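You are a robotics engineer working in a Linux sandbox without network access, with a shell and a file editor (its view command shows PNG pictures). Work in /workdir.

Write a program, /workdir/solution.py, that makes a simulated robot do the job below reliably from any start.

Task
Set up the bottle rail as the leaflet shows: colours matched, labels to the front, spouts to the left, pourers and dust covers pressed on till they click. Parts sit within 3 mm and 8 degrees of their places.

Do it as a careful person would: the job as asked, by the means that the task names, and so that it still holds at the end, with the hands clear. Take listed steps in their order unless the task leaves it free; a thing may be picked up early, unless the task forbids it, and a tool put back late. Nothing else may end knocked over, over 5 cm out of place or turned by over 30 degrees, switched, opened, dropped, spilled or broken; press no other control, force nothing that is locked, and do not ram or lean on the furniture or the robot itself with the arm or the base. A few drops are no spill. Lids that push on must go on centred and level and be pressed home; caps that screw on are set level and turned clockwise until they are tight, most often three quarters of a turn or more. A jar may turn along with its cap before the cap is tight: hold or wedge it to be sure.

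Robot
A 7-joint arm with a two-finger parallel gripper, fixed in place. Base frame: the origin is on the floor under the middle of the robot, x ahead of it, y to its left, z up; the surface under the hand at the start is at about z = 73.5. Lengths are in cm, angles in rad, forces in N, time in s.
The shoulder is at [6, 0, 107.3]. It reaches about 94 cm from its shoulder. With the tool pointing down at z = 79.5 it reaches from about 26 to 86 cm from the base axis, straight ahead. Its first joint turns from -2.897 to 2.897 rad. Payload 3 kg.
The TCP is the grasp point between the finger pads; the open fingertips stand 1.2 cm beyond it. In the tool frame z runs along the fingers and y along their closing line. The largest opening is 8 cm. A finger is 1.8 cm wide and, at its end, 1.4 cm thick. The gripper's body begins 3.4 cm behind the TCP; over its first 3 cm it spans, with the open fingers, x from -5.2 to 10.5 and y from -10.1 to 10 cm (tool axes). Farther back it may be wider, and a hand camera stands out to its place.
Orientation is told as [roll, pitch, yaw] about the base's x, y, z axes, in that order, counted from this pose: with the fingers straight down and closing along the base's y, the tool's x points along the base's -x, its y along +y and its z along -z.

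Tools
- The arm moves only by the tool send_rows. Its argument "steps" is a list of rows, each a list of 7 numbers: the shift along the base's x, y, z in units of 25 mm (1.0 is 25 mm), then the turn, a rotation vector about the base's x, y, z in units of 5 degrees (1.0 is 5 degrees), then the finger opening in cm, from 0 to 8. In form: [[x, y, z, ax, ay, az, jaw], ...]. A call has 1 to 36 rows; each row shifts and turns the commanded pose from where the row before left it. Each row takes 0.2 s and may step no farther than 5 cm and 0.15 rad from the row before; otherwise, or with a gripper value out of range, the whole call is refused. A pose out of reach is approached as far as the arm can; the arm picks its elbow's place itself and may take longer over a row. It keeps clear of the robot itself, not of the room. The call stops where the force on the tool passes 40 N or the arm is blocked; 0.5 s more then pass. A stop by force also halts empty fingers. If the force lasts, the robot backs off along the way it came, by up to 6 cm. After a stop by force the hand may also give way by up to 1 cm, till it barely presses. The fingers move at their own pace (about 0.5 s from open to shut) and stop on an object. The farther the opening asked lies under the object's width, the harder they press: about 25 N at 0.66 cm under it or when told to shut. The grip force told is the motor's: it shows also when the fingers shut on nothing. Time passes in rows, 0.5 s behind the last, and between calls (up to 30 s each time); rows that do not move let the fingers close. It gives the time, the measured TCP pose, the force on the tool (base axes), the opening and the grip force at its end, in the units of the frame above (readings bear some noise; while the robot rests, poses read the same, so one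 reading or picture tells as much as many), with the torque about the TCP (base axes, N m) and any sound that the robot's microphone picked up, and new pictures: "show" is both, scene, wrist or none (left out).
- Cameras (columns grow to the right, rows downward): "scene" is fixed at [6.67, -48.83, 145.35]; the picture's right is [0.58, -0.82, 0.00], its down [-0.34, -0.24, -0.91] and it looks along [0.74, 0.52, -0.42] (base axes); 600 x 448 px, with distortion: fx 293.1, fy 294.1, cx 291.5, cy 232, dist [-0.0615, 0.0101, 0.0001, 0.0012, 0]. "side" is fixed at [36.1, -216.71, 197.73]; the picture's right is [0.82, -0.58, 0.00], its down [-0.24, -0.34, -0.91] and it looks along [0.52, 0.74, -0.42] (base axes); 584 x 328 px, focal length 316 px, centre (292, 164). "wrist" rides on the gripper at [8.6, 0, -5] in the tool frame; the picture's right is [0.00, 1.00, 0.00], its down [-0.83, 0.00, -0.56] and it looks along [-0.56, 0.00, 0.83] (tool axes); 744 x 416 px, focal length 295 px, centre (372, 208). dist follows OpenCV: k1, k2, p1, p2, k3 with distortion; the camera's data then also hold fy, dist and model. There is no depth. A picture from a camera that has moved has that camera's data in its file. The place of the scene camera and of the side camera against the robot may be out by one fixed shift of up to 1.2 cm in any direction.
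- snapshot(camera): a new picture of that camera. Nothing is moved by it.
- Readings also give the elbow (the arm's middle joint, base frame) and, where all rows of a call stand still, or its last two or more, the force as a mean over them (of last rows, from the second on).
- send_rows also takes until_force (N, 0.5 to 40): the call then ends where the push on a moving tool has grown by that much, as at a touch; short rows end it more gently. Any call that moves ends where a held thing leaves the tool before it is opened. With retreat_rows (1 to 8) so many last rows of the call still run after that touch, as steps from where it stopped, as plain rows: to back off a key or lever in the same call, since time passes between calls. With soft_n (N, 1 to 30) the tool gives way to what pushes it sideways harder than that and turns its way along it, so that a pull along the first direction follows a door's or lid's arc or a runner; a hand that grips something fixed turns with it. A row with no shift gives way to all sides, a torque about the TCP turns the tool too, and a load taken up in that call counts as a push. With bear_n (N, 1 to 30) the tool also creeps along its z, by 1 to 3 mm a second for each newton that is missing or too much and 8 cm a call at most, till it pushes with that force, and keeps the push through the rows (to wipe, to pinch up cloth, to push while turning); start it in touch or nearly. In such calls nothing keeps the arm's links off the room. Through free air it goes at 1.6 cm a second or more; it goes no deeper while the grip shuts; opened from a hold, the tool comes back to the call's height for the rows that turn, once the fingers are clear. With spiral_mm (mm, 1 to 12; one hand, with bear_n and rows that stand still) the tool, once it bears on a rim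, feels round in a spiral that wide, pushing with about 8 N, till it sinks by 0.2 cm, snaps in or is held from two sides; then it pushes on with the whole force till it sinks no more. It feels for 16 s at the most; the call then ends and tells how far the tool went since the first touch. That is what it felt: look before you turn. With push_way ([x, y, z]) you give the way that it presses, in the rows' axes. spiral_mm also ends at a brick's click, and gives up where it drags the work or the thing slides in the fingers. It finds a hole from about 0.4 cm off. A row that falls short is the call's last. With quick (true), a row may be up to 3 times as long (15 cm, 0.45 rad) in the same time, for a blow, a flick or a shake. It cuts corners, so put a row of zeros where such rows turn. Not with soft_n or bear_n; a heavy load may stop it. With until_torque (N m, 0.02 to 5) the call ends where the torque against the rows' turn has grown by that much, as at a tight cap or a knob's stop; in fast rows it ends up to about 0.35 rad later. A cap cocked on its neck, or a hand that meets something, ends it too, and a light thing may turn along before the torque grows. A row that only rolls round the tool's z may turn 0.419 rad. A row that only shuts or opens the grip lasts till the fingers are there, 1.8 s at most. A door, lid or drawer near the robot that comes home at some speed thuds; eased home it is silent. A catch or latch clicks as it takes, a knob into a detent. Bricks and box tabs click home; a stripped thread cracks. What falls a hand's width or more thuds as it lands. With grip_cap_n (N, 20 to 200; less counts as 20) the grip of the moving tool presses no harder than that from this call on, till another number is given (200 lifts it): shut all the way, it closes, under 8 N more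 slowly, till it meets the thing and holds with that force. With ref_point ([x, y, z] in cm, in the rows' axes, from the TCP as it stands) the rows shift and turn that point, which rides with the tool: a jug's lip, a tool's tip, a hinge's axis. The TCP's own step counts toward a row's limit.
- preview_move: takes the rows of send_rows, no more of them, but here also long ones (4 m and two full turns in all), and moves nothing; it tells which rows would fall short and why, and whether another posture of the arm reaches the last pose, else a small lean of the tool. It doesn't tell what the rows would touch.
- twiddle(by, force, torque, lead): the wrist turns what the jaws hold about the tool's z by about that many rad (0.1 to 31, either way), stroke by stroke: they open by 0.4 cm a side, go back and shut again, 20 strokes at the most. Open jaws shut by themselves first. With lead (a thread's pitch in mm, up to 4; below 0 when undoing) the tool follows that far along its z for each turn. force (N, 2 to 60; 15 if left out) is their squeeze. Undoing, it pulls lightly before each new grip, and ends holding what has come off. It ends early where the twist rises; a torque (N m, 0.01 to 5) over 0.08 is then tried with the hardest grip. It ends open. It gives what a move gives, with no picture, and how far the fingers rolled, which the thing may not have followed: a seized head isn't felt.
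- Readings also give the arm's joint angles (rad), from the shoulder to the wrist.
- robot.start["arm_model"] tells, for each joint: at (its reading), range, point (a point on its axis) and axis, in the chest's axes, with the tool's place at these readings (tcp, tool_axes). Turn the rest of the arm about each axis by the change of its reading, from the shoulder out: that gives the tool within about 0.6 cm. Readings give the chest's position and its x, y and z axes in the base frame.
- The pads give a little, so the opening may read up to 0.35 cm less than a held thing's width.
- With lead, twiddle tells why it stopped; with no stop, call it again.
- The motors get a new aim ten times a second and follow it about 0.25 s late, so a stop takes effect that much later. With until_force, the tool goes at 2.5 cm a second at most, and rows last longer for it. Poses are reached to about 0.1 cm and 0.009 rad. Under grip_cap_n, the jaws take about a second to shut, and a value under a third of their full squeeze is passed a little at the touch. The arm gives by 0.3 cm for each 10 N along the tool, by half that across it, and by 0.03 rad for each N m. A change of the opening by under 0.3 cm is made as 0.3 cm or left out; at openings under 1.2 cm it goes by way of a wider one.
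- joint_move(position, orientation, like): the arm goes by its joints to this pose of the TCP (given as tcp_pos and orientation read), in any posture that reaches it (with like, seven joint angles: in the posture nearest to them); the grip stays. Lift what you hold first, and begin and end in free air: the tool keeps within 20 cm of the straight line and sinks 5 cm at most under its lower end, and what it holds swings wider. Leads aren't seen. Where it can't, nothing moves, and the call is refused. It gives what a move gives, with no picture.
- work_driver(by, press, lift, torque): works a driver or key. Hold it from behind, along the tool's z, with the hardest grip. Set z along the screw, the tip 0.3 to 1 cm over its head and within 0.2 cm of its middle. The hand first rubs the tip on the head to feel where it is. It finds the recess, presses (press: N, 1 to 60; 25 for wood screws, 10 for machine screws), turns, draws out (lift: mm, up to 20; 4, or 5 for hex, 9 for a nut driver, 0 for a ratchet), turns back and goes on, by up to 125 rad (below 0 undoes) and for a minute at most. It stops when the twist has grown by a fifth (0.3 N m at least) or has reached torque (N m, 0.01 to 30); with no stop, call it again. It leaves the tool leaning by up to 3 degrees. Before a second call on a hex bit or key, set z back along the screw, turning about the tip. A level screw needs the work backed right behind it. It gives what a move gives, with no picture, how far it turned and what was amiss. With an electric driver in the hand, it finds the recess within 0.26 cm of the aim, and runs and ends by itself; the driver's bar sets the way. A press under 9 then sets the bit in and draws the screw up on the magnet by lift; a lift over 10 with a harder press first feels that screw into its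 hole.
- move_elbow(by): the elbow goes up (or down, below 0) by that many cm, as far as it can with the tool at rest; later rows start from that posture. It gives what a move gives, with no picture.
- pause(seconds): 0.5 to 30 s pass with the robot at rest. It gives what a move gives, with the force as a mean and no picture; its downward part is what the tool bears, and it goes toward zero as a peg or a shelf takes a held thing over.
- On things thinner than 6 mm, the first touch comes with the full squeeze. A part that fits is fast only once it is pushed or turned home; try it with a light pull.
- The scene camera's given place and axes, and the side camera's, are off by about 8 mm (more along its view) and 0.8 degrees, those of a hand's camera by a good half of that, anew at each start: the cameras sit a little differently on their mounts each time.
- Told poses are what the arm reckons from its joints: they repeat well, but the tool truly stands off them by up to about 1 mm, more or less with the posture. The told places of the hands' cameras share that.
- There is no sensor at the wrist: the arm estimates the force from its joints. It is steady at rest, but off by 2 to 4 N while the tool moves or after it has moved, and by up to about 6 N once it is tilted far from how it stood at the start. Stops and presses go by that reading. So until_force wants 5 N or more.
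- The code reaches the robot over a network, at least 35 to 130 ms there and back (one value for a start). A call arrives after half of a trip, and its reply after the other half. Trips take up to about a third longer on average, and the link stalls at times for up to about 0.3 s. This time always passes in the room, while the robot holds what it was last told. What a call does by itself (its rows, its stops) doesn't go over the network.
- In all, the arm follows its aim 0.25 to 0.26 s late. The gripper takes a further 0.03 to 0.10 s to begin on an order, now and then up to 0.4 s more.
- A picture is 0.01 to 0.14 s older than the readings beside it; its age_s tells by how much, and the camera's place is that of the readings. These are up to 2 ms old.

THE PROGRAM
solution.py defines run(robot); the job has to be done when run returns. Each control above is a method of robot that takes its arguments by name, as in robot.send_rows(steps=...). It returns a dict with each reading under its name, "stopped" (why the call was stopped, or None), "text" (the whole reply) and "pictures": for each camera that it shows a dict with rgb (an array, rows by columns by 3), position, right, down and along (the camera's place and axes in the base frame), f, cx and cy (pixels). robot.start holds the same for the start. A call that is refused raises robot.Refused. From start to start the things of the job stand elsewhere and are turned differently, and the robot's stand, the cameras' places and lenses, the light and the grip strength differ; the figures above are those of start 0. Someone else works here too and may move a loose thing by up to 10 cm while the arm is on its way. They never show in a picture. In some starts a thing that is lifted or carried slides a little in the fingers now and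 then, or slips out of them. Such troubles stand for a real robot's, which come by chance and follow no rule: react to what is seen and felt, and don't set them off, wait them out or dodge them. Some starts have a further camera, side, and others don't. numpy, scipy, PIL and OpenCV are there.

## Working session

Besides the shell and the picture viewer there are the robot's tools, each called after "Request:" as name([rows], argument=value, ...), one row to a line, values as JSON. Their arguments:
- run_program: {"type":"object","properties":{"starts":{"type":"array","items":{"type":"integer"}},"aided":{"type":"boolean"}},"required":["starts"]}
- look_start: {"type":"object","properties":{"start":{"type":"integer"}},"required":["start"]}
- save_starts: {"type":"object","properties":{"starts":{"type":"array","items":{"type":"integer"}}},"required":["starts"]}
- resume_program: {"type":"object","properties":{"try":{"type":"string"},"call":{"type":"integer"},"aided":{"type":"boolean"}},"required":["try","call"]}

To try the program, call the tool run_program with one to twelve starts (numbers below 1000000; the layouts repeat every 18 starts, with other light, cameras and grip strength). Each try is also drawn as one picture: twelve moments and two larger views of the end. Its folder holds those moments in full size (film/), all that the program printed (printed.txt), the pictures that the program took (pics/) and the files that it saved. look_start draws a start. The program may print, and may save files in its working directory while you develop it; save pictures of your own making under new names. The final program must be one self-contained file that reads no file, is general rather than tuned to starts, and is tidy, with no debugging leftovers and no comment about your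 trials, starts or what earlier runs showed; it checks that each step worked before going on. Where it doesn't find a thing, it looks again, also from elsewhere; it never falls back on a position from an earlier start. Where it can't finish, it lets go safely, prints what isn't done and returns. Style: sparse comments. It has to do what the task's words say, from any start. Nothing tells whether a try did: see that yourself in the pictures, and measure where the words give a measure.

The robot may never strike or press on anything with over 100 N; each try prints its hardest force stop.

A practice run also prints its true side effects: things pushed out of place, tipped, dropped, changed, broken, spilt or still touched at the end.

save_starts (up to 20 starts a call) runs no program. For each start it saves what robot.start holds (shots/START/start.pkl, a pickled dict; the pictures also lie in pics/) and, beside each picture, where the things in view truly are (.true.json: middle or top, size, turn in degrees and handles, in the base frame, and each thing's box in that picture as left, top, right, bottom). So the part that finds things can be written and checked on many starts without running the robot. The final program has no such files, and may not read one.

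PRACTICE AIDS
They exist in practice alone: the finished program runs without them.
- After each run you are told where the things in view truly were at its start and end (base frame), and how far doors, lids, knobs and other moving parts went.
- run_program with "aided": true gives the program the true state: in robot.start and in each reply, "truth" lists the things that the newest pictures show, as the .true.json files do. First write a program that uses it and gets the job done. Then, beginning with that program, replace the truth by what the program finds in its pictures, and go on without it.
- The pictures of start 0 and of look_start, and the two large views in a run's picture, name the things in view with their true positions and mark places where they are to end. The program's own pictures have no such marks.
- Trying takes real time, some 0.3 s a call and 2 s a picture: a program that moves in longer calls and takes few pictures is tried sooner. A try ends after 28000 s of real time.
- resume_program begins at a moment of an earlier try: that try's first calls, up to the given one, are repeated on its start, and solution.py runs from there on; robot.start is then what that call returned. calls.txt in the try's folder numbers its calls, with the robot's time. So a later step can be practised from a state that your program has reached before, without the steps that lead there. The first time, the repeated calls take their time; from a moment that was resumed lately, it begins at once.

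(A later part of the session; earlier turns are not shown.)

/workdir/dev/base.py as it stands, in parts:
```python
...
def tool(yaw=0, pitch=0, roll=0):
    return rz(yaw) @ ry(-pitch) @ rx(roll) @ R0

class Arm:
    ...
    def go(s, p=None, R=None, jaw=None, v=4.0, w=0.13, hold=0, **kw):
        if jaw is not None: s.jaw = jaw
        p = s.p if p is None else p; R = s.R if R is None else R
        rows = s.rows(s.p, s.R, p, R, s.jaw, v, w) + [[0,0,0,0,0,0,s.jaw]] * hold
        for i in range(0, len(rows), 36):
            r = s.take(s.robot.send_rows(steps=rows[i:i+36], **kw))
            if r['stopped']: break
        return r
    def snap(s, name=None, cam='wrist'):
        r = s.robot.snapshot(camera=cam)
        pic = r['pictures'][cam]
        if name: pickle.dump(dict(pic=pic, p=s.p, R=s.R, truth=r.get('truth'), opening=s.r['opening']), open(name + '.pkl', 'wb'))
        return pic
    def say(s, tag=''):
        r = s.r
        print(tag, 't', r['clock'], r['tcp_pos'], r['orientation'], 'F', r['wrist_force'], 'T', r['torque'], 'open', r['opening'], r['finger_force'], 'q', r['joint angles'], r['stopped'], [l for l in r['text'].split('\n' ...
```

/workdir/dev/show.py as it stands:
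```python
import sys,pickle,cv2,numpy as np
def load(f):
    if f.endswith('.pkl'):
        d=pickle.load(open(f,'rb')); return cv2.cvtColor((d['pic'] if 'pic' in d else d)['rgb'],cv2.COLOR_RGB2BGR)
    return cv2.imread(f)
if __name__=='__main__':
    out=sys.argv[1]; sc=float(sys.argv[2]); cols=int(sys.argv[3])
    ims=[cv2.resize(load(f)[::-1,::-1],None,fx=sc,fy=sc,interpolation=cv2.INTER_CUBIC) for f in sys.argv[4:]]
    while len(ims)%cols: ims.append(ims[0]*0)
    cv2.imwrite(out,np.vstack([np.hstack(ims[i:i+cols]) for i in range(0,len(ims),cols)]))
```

View /workdir/v/a.png

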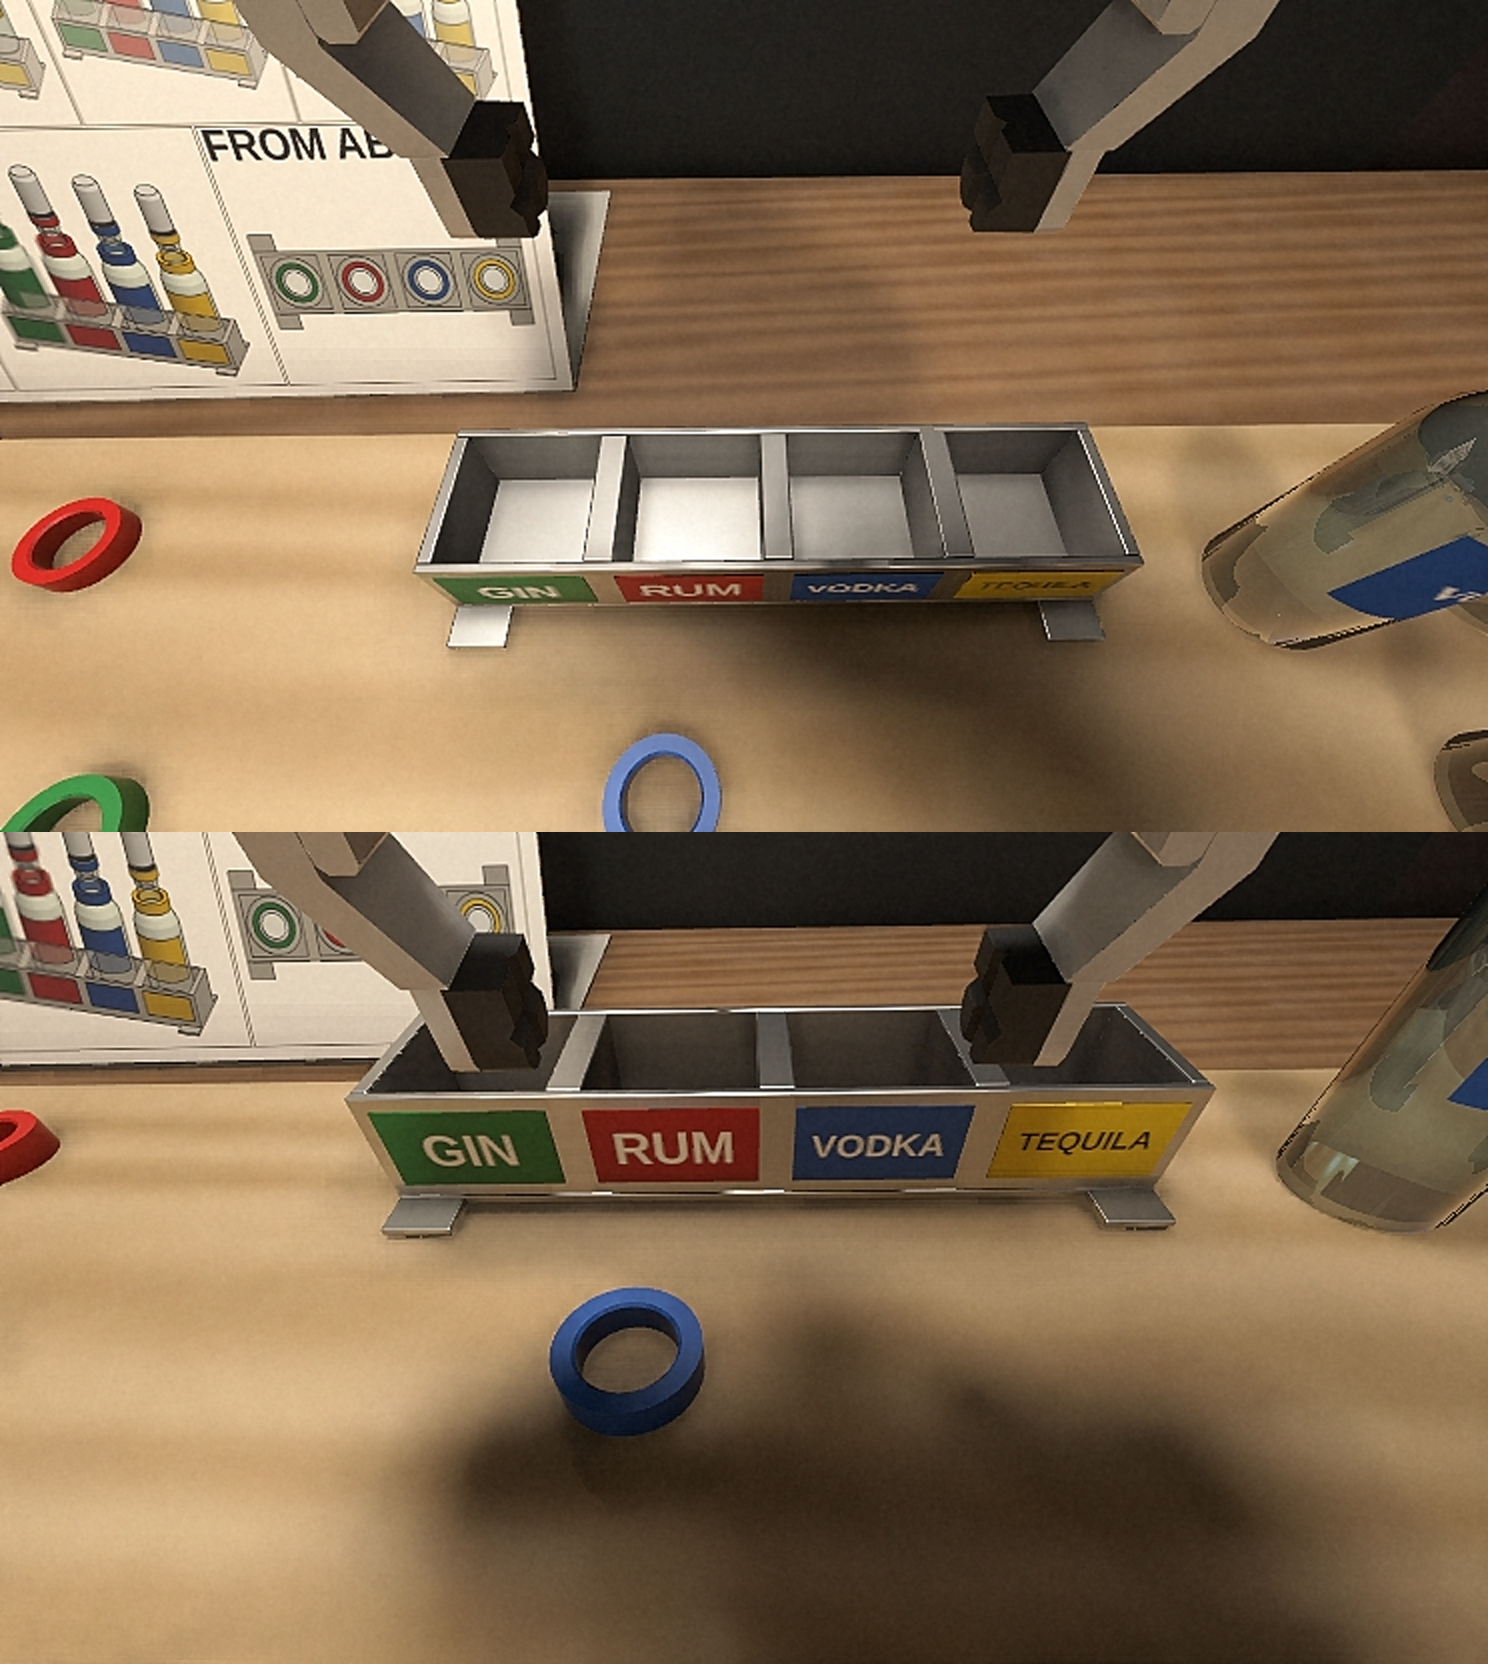

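View /workdir/v/b.png

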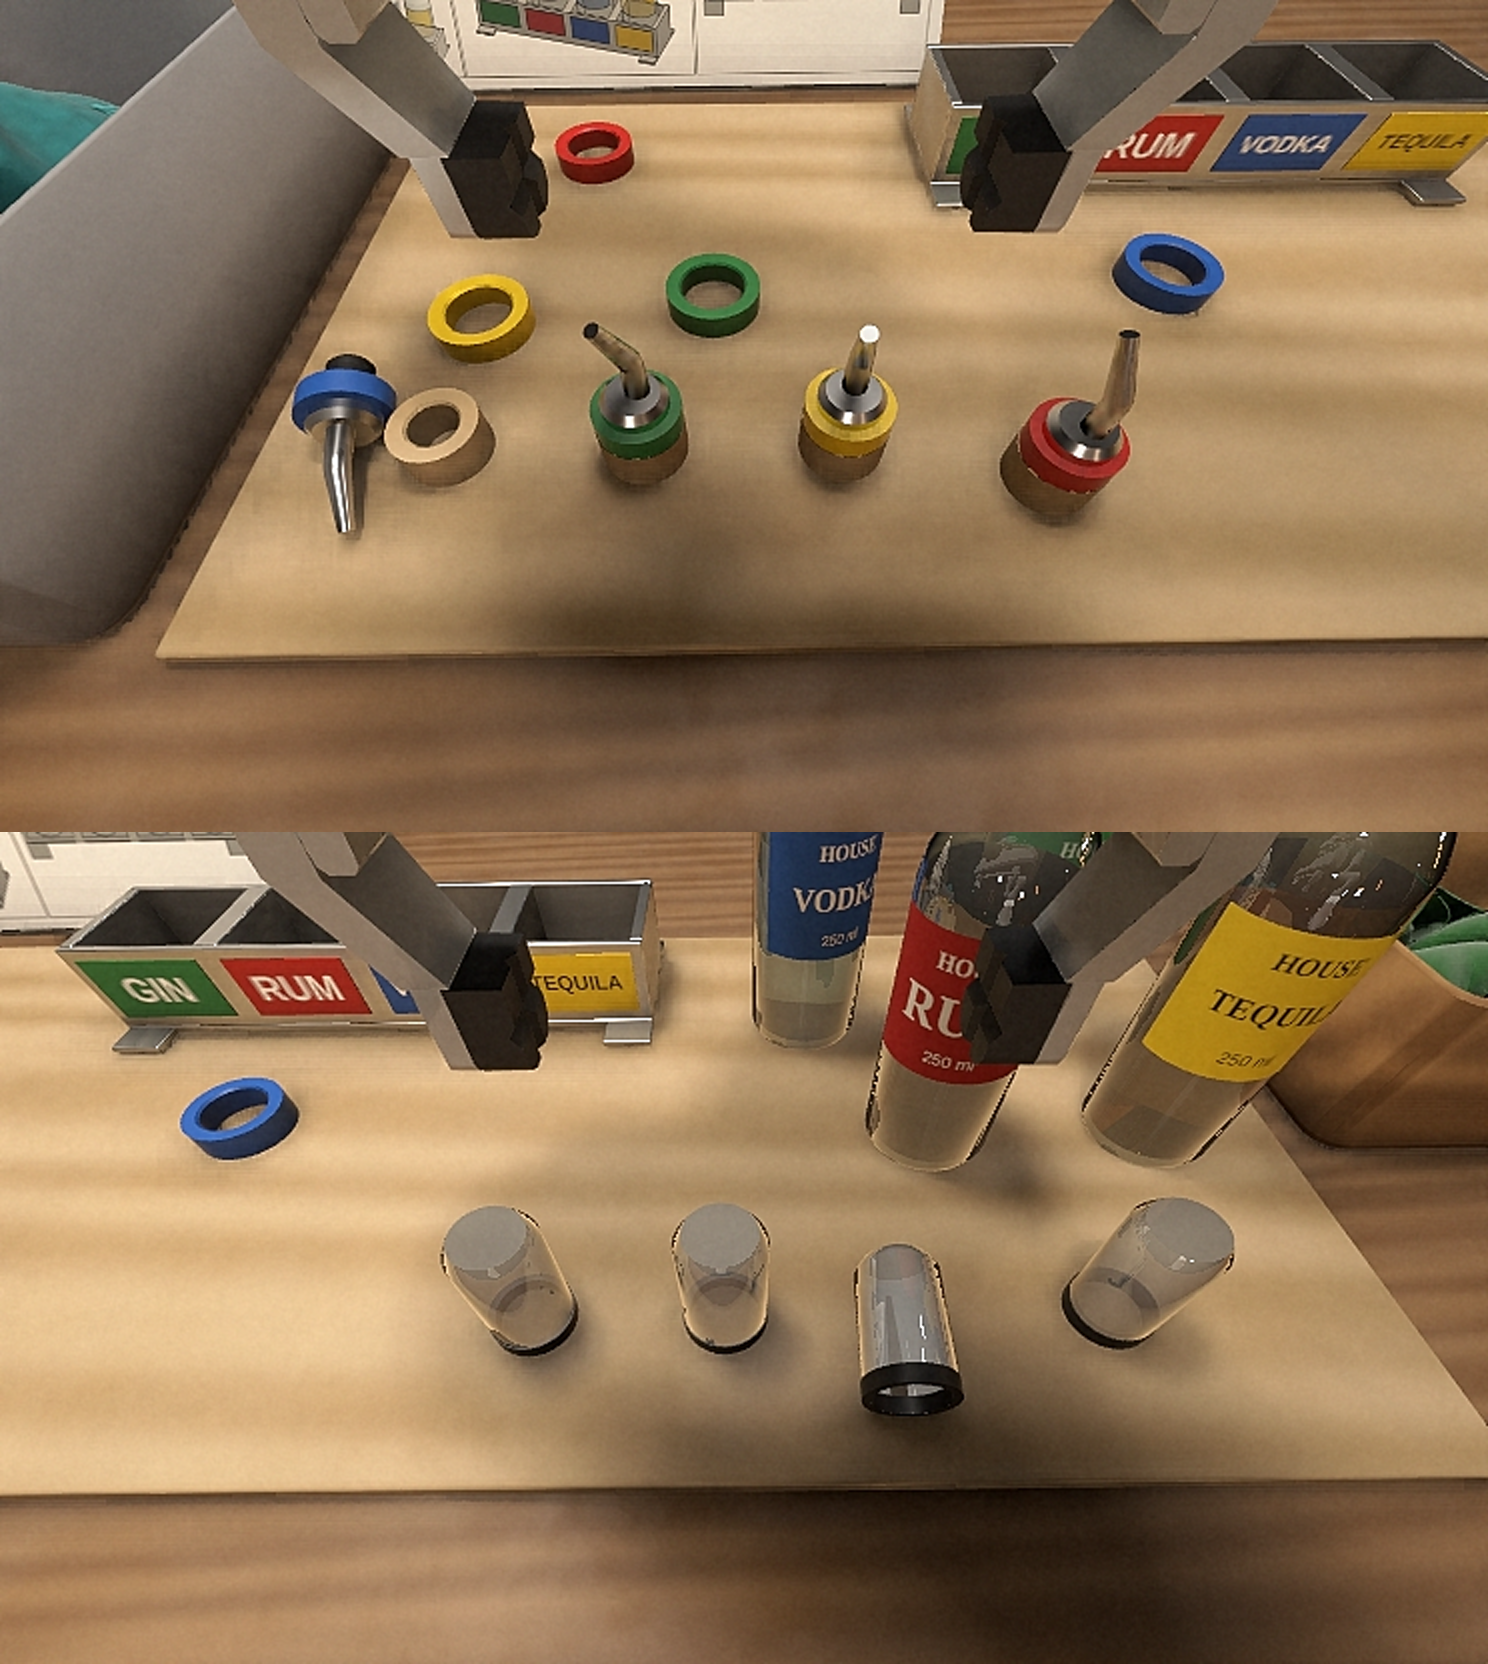

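```bash
cd /workdir; cat dev/base.py > solution.py; cat >> solution.py <<'EOF'

def run(robot):
    a = Arm(robot)
    k = 0
    def v(p, y=0, t=0, r=0, jaw=None):
        nonlocal k
        a.go(p, tool(y, t, r), jaw=jaw, hold=1); a.say(str(k)); a.snap('v%02d' % k); k += 1
    v([58, 25, 100]); v([66, 35, 98], 0, 20); v([66, 20, 98], 40, 15); v([68, 22, 96], 80, 0)
    v([72, 30, 98], 130, -10); v([68, 30, 100], 180, -20)
    v([62, 40, 100], 90, 0); v([62, 45, 96], 60, 20); v([52, 52, 96], 90, 0); v([55, 45, 100], 0, 0, 20)
    v([60, 45, 98], -40, 0); v([66, 35, 95], -80, 0); v([62, 30, 98], 0, 0, -25)
    v([58, 24, 84], 0, 25); v([64, 24, 90], 0, 0); v([73, 24, 88], 0, -10)
    v([58, 24, 95], 0, 0); v([49, 32, 92], 0, 0); v([48, 32, 85], 0, 10)
    v([42, 40, 84], 20, 15); v([42, 40, 79.5], 20, 20); v([44, 50, 88], 0, 0); v([50, 52, 90], 0, -20)
    v([40, 20, 100], 0, 0)
    v([43, 0, 90], 0, 0); v([44, -3, 81], 0, 15); v([50, -5, 88], 0, -25); v([48, -10, 92], 0, 15)
    v([50, -10, 105], 0, 0); v([62, -10, 100], 0, 0); v([70, -8, 100], 0, -25); v([62, -10, 102], 90, 0); v([64, -10, 100], 180, -10)
    v([45, 20, 100], 90, 0); v([45, 20, 85], 0, 0, jaw=4); v([45, 20, 85], 0, 0, jaw=0)
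    a.go([35, -15, 120], tool(35), jaw=8); a.go([27, -32, 130], tool(35)); a.say(); a.snap('s0', 'scene')
    a.go([27, -32, 130], tool(-55)); a.say(); a.snap('s1', 'scene')
    a.go([27, -32, 135], tool(-55, 0, -40)); a.say(); a.snap('s2', 'scene')
EOF
```

```text
(no output)
```

Request:
run_program(starts=[0], aided=true)

```text
start 0: the program ran to its end; ended at 86 s after 79 calls; force stops 0; side effects: none; picture: runs/004_start0/film.png
truly, at the start (base frame, cm): house gin bottle middle [69.0, -13.0, 82.6], turned -78.0 degrees; green neck ring middle [60.2, 44.5, 75.0], turned 33.0 degrees; house rum bottle middle [60.5, -8.0, 82.6], turned -110.0 degrees; red neck ring middle [71.6, 51.3, 75.0], turned -172.0 degrees; house vodka bottle middle [69.0, -3.0, 82.6], turned -65.0 degrees; blue neck ring middle [61.3, 23.4, 75.0], turned 58.0 degrees; house tequila bottle middle [60.5, -18.0, 82.6], turned -98.0 degrees; yellow neck ring middle [58.9, 54.6, 75.0], turned -110.0 degrees; green pourer middle [52.5, 47.0, 78.2], turned -50.0 degrees; dust cover middle [51.0, 8.0, 76.9], turned -90.0 degrees; red pourer middle [51.0, 32.0, 78.2], turned -150.0 degrees; dust cover middle [51.0, 1.0, 76.9], turned -90.0 degrees; blue pourer middle [52.0, 57.6, 76.0], turned -164.0 degrees; dust cover middle [49.7, -5.0, 75.9], turned 87.0 degrees; yellow pourer middle [52.5, 39.5, 78.2], turned -15.0 degrees; dust cover middle [51.0, -13.0, 76.9], turned -90.0 degrees
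truly, at the end (base frame, cm): house gin bottle middle [69.0, -13.0, 82.6], turned -78.0 degrees; green neck ring middle [60.2, 44.5, 75.0], turned 33.0 degrees; house rum bottle middle [60.5, -8.0, 82.6], turned -110.0 degrees; red neck ring middle [71.6, 51.3, 75.0], turned -172.0 degrees; house vodka bottle middle [69.0, -3.0, 82.6], turned -65.0 degrees; blue neck ring middle [61.3, 23.4, 75.0], turned 58.0 degrees; house tequila bottle middle [60.5, -18.0, 82.6], turned -98.0 degrees; yellow neck ring middle [58.9, 54.6, 75.0], turned -110.0 degrees; green pourer middle [52.5, 47.0, 78.2], turned -50.0 degrees; dust cover middle [51.0, 8.0, 76.9], turned -90.0 degrees; red pourer middle [51.0, 32.0, 78.2], turned -150.0 degrees; dust cover middle [51.0, 1.0, 76.9], turned -90.0 degrees; blue pourer middle [52.0, 57.6, 76.0], turned -164.0 degrees; dust cover middle [49.7, -5.0, 75.9], turned 87.0 degrees; yellow pourer middle [52.5, 39.5, 78.2], turned -15.0 degrees; dust cover middle [51.0, -13.0, 76.9], turned -90.0 degrees
pen 8.0 0.1 q [-0.134, -0.199, 0.147, 2.817, 0.061, 0.524, -0.045] None []
25 t 51.8 [44.05, -2.94, 81.09] [-0.003, -0.265, 0.002] F [1.5, 0.5, -1.9] T [-0.05, 0.21, 0.32] open 8.0 0.0 q [-0.232, 0.195, 0.157, 2.899, 0.058, -0.216, -0.141] None []
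26 t 53.9 [49.94, -5.01, 87.99] [-0.007, 0.436, -0.005] F [0.1, -0.3, -0.6] T [0.02, 0.1, 0.12] open 8.0 0.1 q [-0.087, 0.23, -0.01, 2.265, -0.049, 1.08, -0.061] None []
27 t 55.9 [48.05, -9.98, 91.99] [0.003, -0.262, 0.003] F [-1.0, 1.3, -1.2] T [-0.04, -0.1, 0.08] open 8.0 0.2 q [-0.117, -0.133, -0.106, 2.775, 0.195, 0.248, -0.412] None []
28 t 57.5 [49.98, -10.01, 104.98] [0.004, 0.002, 0.001] F [-1.1, 0.7, -1.1] T [0.13, -0.14, 0.29] open 8.0 0.0 q [-0.183, -0.264, -0.038, 2.416, -0.009, 0.991, -0.218] None []
29 t 59.2 [62.05, -9.96, 99.96] [-0.003, 0.002, 0.002] F [0.7, 2.3, -1.2] T [-0.12, -0.15, 0.18] open 8.0 0.0 q [-0.157, 0.141, -0.019, 2.08, -0.002, 0.922, -0.176] None []
30 t 60.8 [70.04, -8.04, 99.97] [0.0, 0.435, -0.005] F [-0.2, 1.4, -1.7] T [-0.14, 0.32, 0.25] open 8.0 0.0 q [-0.105, 0.675, -0.007, 1.218, -0.042, 1.681, -0.103] None []
31 t 64.2 [61.96, -10.01, 102.1] [-0.005, -0.004, 1.569] F [0.0, 2.2, -1.2] T [-0.34, 0.16, 0.14] open 8.0 0.0 q [-0.326, 0.112, 0.154, 2.066, -0.016, 0.962, -1.737] None []
32 t 67.7 [64.01, -10.01, 100.0] [0.003, 0.178, -3.135] F [-0.7, 0.9, -1.8] T [0.01, -0.15, 0.3] open 8.0 0.0 q [-0.41, 0.127, 0.239, 2.157, -0.002, 0.684, -3.321] None []
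33 t 71.1 [45.04, 19.99, 100.03] [0.002, 0.004, 1.566] F [-0.7, -0.2, -0.7] T [0.11, -0.15, 0.24] open 8.0 0.1 q [-0.166, -0.283, 0.635, 2.519, 0.216, 0.867, -1.257] None []
34 t 74.6 [45.1, 20.05, 84.9] [0.004, 0.0, 0.003] F [-0.5, 0.2, -0.1] T [-0.02, 0.0, 0.25] open 4.0 0.1 q [-0.244, 0.171, 0.674, 2.597, -0.258, 0.421, 0.654] None []
35 t 75.6 [45.01, 19.99, 85.02] [-0.003, -0.005, 0.004] F [-0.3, -0.1, -0.1] T [0.11, -0.06, 0.01] open 0.0 19.4 q [-0.239, 0.164, 0.67, 2.602, -0.265, 0.421, 0.665] None []
 t 80.6 [27.01, -32.13, 130.0] [0.003, 0.002, 0.606] F [-0.1, 1.7, -1.6] T [-0.12, -0.15, 0.16] open 7.95 0.0 q [-0.485, -0.541, -0.346, 1.972, -0.178, 1.686, -1.412] None []
 t 83.8 [27.04, -31.92, 130.03] [-0.001, 0.005, -0.956] F [-0.3, 1.1, -1.3] T [-0.06, -0.05, 0.25] open 7.95 0.0 q [-0.831, -0.504, -0.108, 1.977, -0.054, 1.67, 0.024] None []
 t 85.7 [26.92, -31.97, 135.03] [-0.707, -0.007, -0.958] F [-1.8, 0.0, -0.2] T [0.05, -0.07, 0.16] open 7.95 0.1 q [-0.857, -0.449, 0.175, 1.908, -0.628, 1.819, 0.141] None []
```

```bash
cd /workdir; R=runs/004_start0; python3 - <<'EOF'
import sys; sys.path.insert(0,'dev')
from show import *
R='runs/004_start0/'
cv2.imwrite('v/a.png',np.hstack([load(R+f's{i}.pkl') for i in range(3)]))
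EOF
python3 dev/show.py v/b.png 0.6 4 $R/v[0-3]*.pkl
```

```text
(no output)
```

View /workdir/v/a.png

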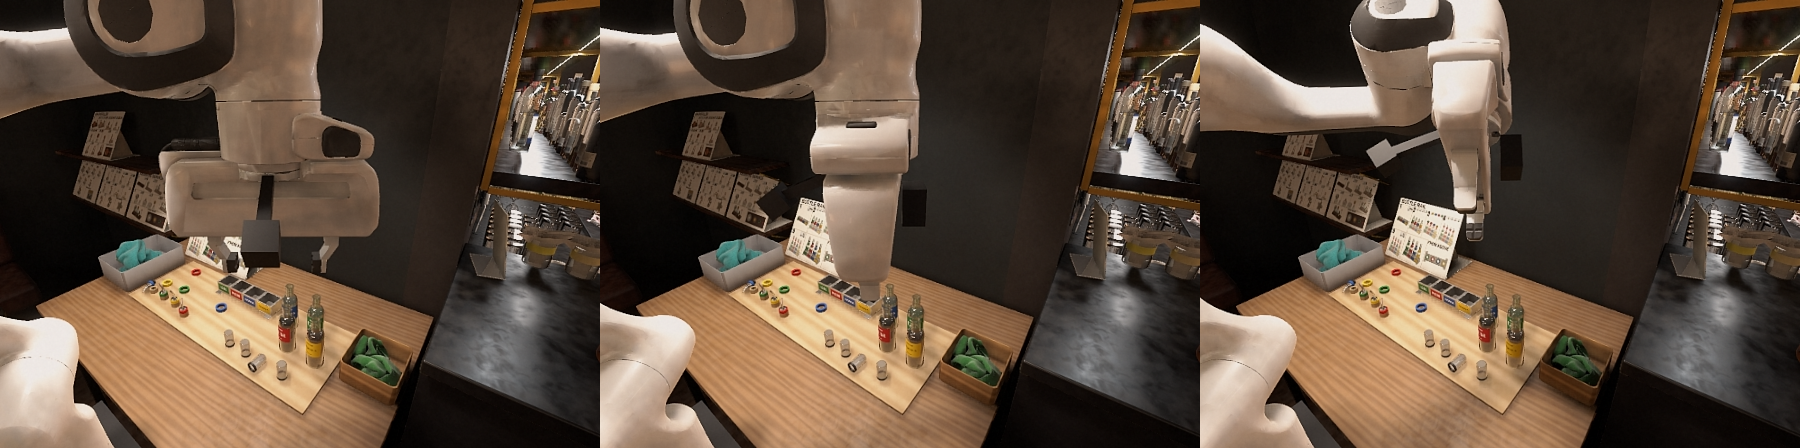

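View /workdir/v/b.png

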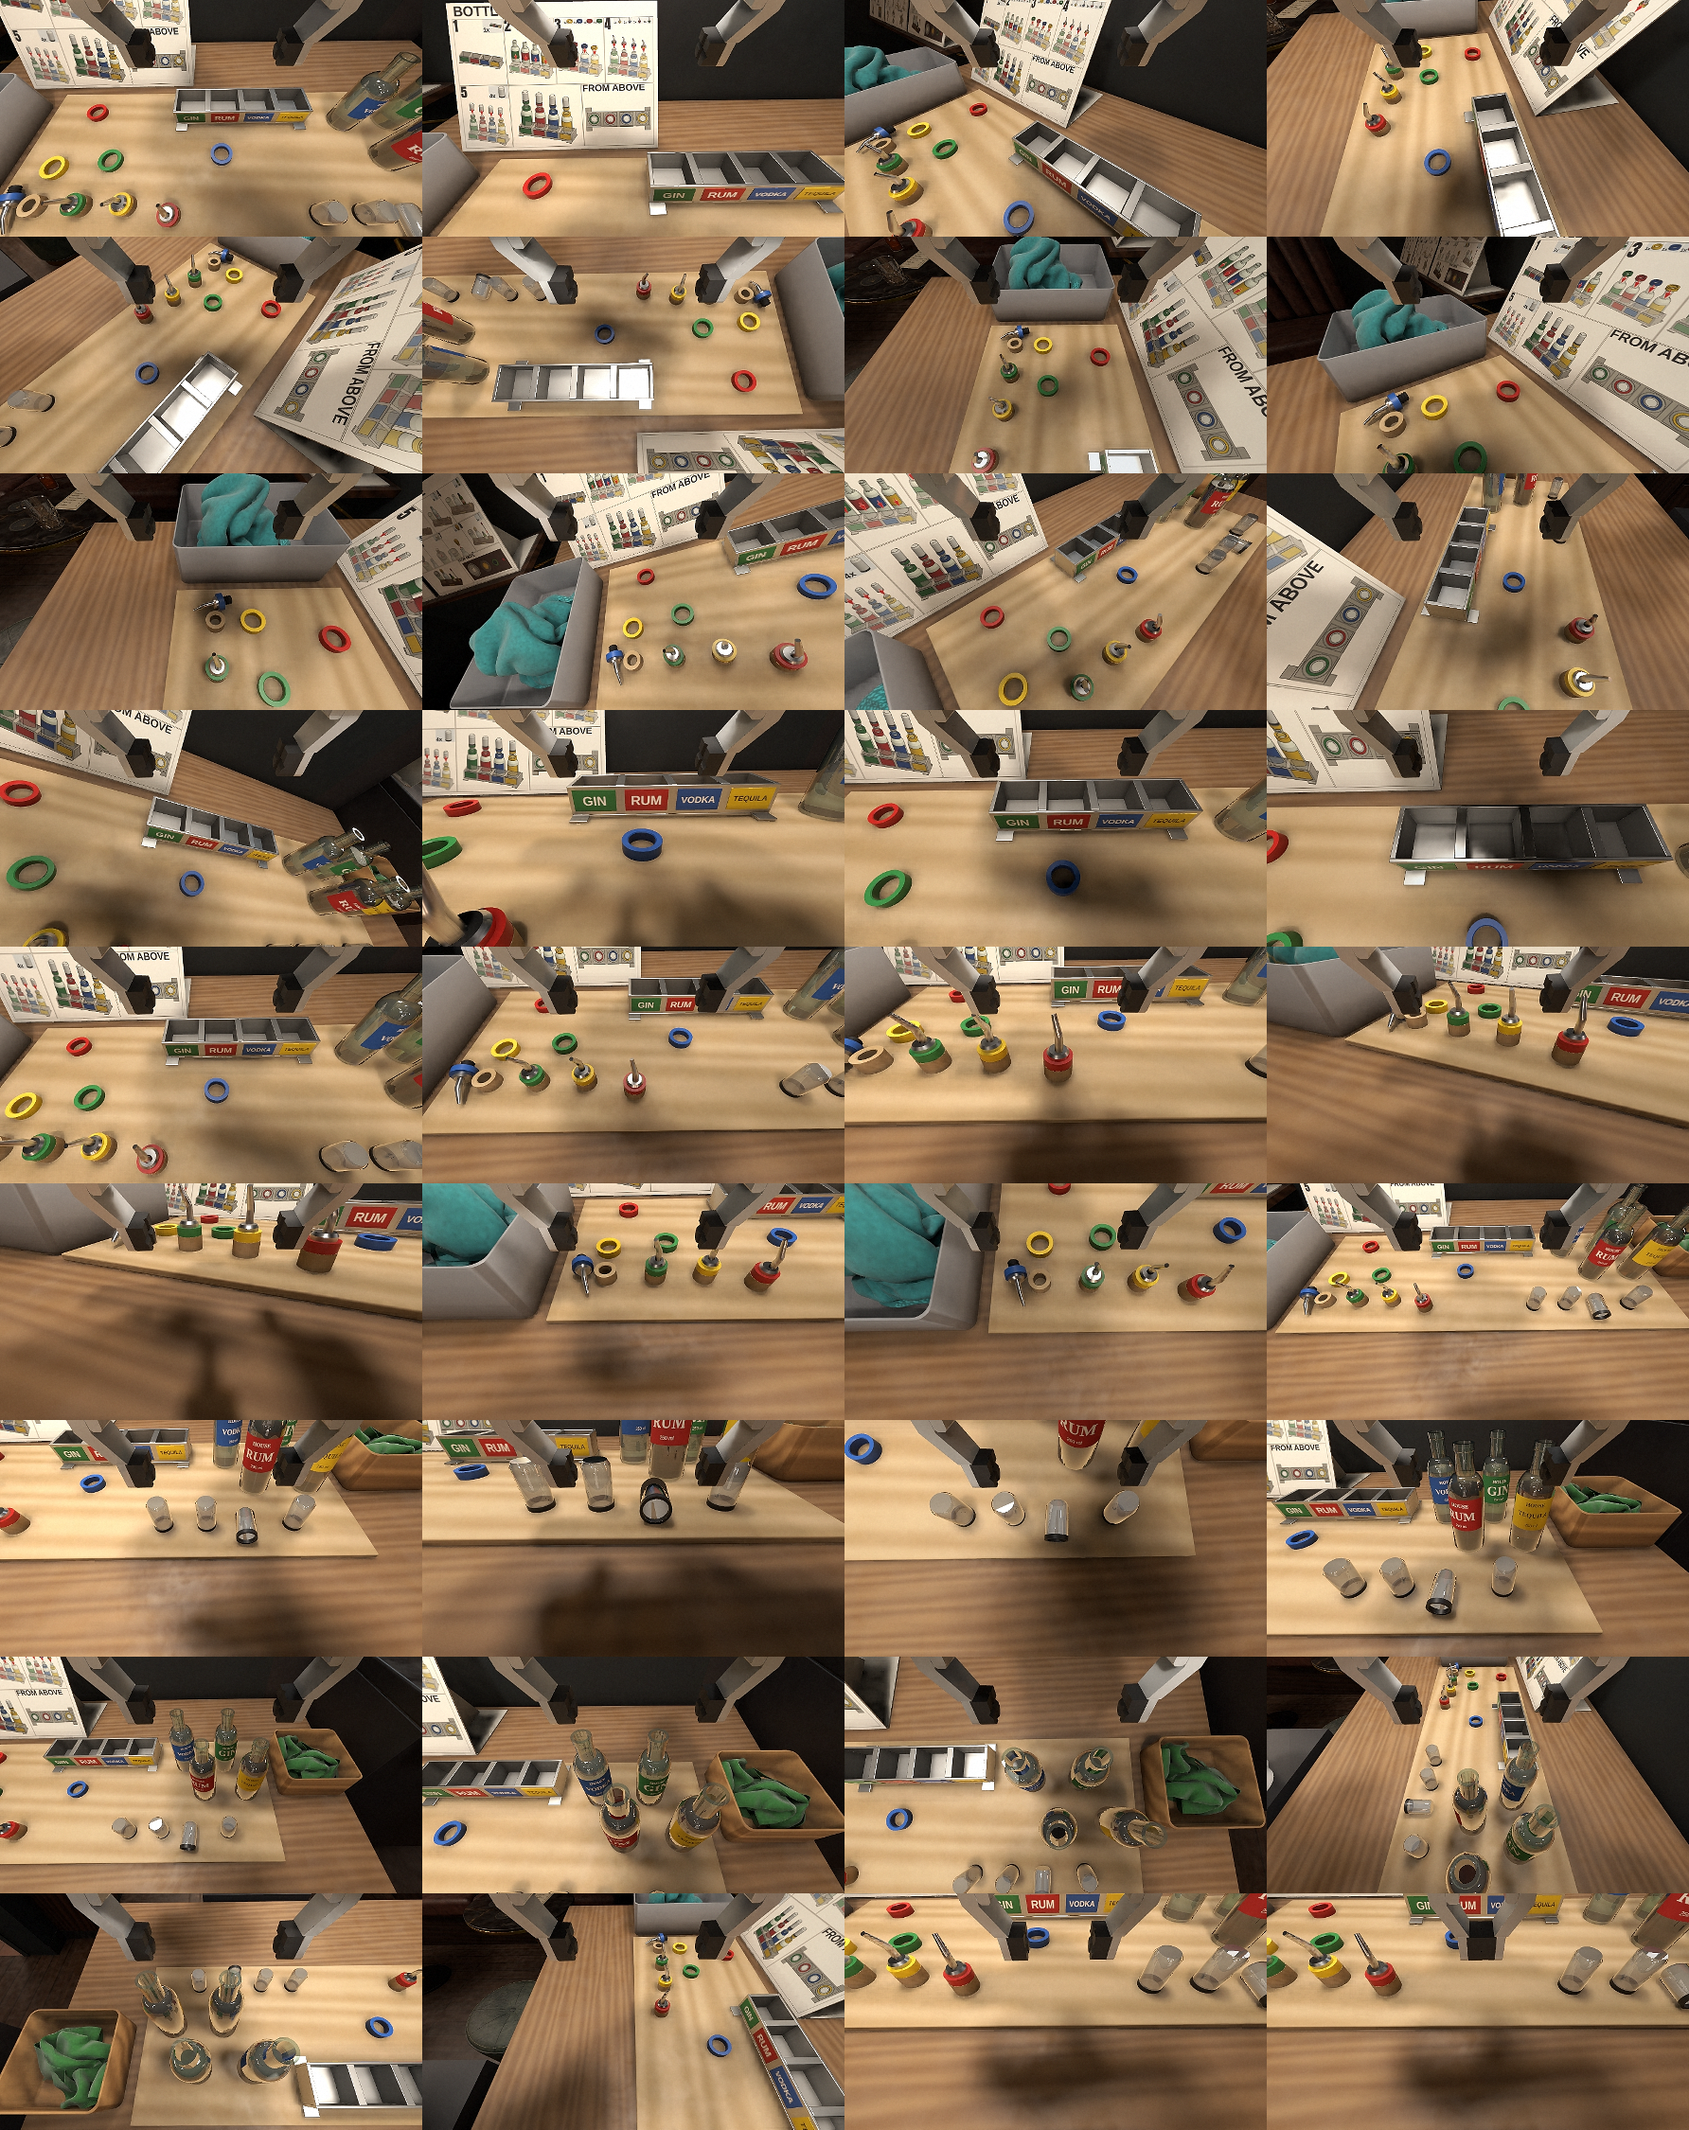

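```bash
cd /workdir; cat > dev/calib0.py <<'EOF'
import sys,pickle,glob,cv2,numpy as np
from scipy.spatial.transform import Rotation as Rot
from scipy.optimize import least_squares
class Cam:
    def __init__(s,pic,c=np.zeros(7)):
        A=np.array([pic['right'],pic['down'],pic['along']],float).T
        u,_,vt=np.linalg.svd(A); A=u@vt
        s.A=A@Rot.from_rotvec(c[:3]).as_matrix(); s.o=np.array(pic['position'])+A@c[3:6]
        s.f=pic['f']*(1+(c[6] if len(c)>6 else 0)); s.c=np.array([pic['cx'],pic['cy']])-0.5; s.rgb=pic['rgb']
    def px(s,P):
        q=(np.asarray(P,float)-s.o)@s.A; return q[...,:2]/q[...,2:]*s.f+s.c
    def ray(s,uv):
        uv=(np.asarray(uv,float)-s.c)/s.f; d=np.concatenate([uv,np.ones(uv.shape[:-1]+(1,))],-1)@s.A.T
        return d/np.linalg.norm(d,axis=-1,keepdims=True)
    def at(s,uv,z):
        d=s.ray(uv); return s.o+d*((z-s.o[2])/d[...,2:])
def tri(cams,uvs):
    M=0;b=0
    for c,uv in zip(cams,uvs):
        d=c.ray(uv); P=np.eye(3)-d[...,:,None]*d[...,None,:]; M=M+P; b=b+P@c.o
    return np.linalg.solve(M,b[...,None])[...,0]
def calibrate(pics,usef=False):
    sift=cv2.SIFT_create(contrastThreshold=0.02,enable_precise_upscale=True)
    F=[]
    for p in pics:
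        g=cv2.cvtColor(p['rgb'],cv2.COLOR_RGB2GRAY); k,d=sift.detectAndCompute(g,None)
        F.append((np.array([x.pt for x in k]),d))
    bf=cv2.BFMatcher(); pairs=[]
    cams=[Cam(p) for p in pics]
    for i in range(len(pics)):
        for j in range(i):
            if np.linalg.norm(cams[i].o-cams[j].o)<4: continue
            m=[a for a,b in bf.knnMatch(F[i][1],F[j][1],k=2) if a.distance<0.7*b.distance]
            if len(m)<8: continue
            a=F[i][0][[x.queryIdx for x in m]]; b=F[j][0][[x.trainIdx for x in m]]
            P=tri([cams[i],cams[j]],[a,b])
            e=np.linalg.norm(cams[i].px(P)-a,axis=1)+np.linalg.norm(cams[j].px(P)-b,axis=1)
            ok=(e<20)&(P[:,2]>72)&(P[:,2]<110)&(np.linalg.norm(P-cams[i].o,axis=1)>14)&(np.linalg.norm(a-b,axis=1)>3)
            if ok.sum()>=8: pairs.append((i,j,a[ok],b[ok]))
    def res(c):
        cs=[Cam(p,c) for p in pics]; out=[]
        for i,j,a,b in pairs:
            P=tri([cs[i],cs[j]],[a,b]); out+= [(cs[i].px(P)-a).ravel(),(cs[j].px(P)-b).ravel()]
        return np.concatenate(out)
    c=np.zeros(7 if usef else 6)
    for fs in (2,0.5,0.2):
        r=least_squares(res,c,loss='cauchy',f_scale=fs,x_scale=[.01]*3+[1]*3+[.01]*usef); c=r.x
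    print(len(pairs),sum(len(p[2]) for p in pairs),'med',np.median(abs(res(c))),'deg',np.degrees(c[:3]).round(3),c[3:].round(4))
    return c
if __name__=='__main__':
    D=[pickle.load(open(f,'rb')) for f in sorted(glob.glob(sys.argv[1]+'/v*.pkl'))]
    pics=[d['pic'] for d in D]
    for d in D[:4]: print(((d['pic']['position']-d['p'])@d['R']).round(3), (d['pic']['along']@d['R']).round(4), d['pic']['age_s'])
    calibrate(pics,True)
    c=calibrate(pics); np.save(sys.argv[1]+'/cal.npy',c)
    calibrate(pics[::2]); calibrate(pics[1::2]); calibrate(pics[:7]); calibrate(pics[7:15])
EOF
time python3 dev/calib0.py runs/004_start0
```

```text
[ 8.56  0.03 -4.91] [-5.632e-01 -2.000e-04  8.263e-01] 0.029
[ 8.56   0.07  -4.902] [-0.5642 -0.0022  0.8257] 0.037
[ 8.503  0.057 -4.906] [-0.563  -0.0026  0.8264] 0.02
[ 8.487  0.017 -4.885] [-0.562  -0.002   0.8272] 0.042
168 3932 med 0.1030313681778523 deg [-0.468  0.13   0.552] [ 2.1440e-01 -2.4480e-01 -1.2163e+00 -3.0000e-04]
168 3932 med 0.1035298454980591 deg [-0.473  0.132  0.551] [ 0.2129 -0.2471 -1.2242]
35 987 med 0.1018011077860308 deg [-0.536  0.153  0.532] [ 0.1941 -0.261  -1.2328]
38 888 med 0.0835970917532336 deg [-0.456  0.155  0.555] [ 0.196  -0.2498 -1.2154]
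11 275 med 0.10469627339006138 deg [-0.62   0.06   0.555] [ 0.2169 -0.4138 -1.1316]
18 512 med 0.10839892804986562 deg [-0.454  0.085  0.555] [ 0.2347 -0.2215 -1.2376]
real	0m22.878s
user	0m36.879s
sys	0m1.465s
```

```bash
cd /workdir; cat > dev/m0.py <<'EOF'
import sys; sys.path.insert(0,'dev')
from calib0 import *
R='runs/004_start0/'
D=[pickle.load(open(f,'rb')) for f in sorted(glob.glob(R+'v*.pkl'))]
c=np.load(R+'cal.npy'); C=[Cam(d['pic'],c) for d in D]
def crop(i,P,half=40,sc=8,marks=()):
    cam=C[i]; uv=cam.px(P); x0,y0=int(uv[0]-half),int(uv[1]-half)
    M=np.array([[sc,0,-(x0-0.5)*sc-0.5],[0,sc,-(y0-0.5)*sc-0.5]],float)
    im=cv2.warpAffine(cv2.cvtColor(cam.rgb,cv2.COLOR_RGB2BGR),M,(2*half*sc,2*half*sc),flags=cv2.INTER_CUBIC)
    for m in marks:
        for q in np.atleast_2d(cam.px(m)):
            q=M@[*q,1]; cv2.circle(im,(int(q[0]*16),int(q[1]*16)),16,(255,0,255),-1,cv2.LINE_AA,4)
    return im
def ortho(i,o,ex,ey,w,h,s=60,grid=True):
    cam=C[i]; o,ex,ey=map(lambda v:np.array(v,float),(o,ex,ey))
    u,v=np.meshgrid((np.arange(int(w*s))+.5)/s,(np.arange(int(h*s))+.5)/s)
    uv=cam.px(o+u[...,None]*ex+v[...,None]*ey).astype(np.float32)
    im=cv2.remap(cv2.cvtColor(cam.rgb,cv2.COLOR_RGB2BGR),uv[...,0],uv[...,1],cv2.INTER_CUBIC)
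    if grid:
        for a in range(int(w)+1):
            for b in range(int(h)+1): cv2.drawMarker(im,(a*s,b*s),(255,0,255),cv2.MARKER_CROSS,5)
    return im
EOF
python3 - <<'EOF'
import sys; sys.path.insert(0,'dev')
from m0 import *
rel=np.array([(d['pic']['position']-d['p'])@d['R'] for d in D]); print(rel.mean(0),rel.std(0))
rel=np.array([(d['pic']['along'])@d['R'] for d in D]); print(rel.mean(0),rel.std(0))
rel=np.array([(c.o-d['p'])@d['R'] for c,d in zip(C,D)]); print(rel.mean(0),rel.std(0))
ims=[ortho(i,[80,36,79.4],[0,-1,0],[-1,0,0],32,14,50) for i in (15,5,3)]
cv2.imwrite('v/a.png',np.vstack(ims))
EOF
```

```text
[ 8.53736924  0.0395641  -4.89761389] [0.03248815 0.04228496 0.01735691]
[-0.56326961 -0.00101968  0.82629379] [0.00089206 0.00104872 0.00061473]
[ 9.43082754  0.25391251 -5.7698428 ] [0.03283821 0.04229808 0.01739086]
```

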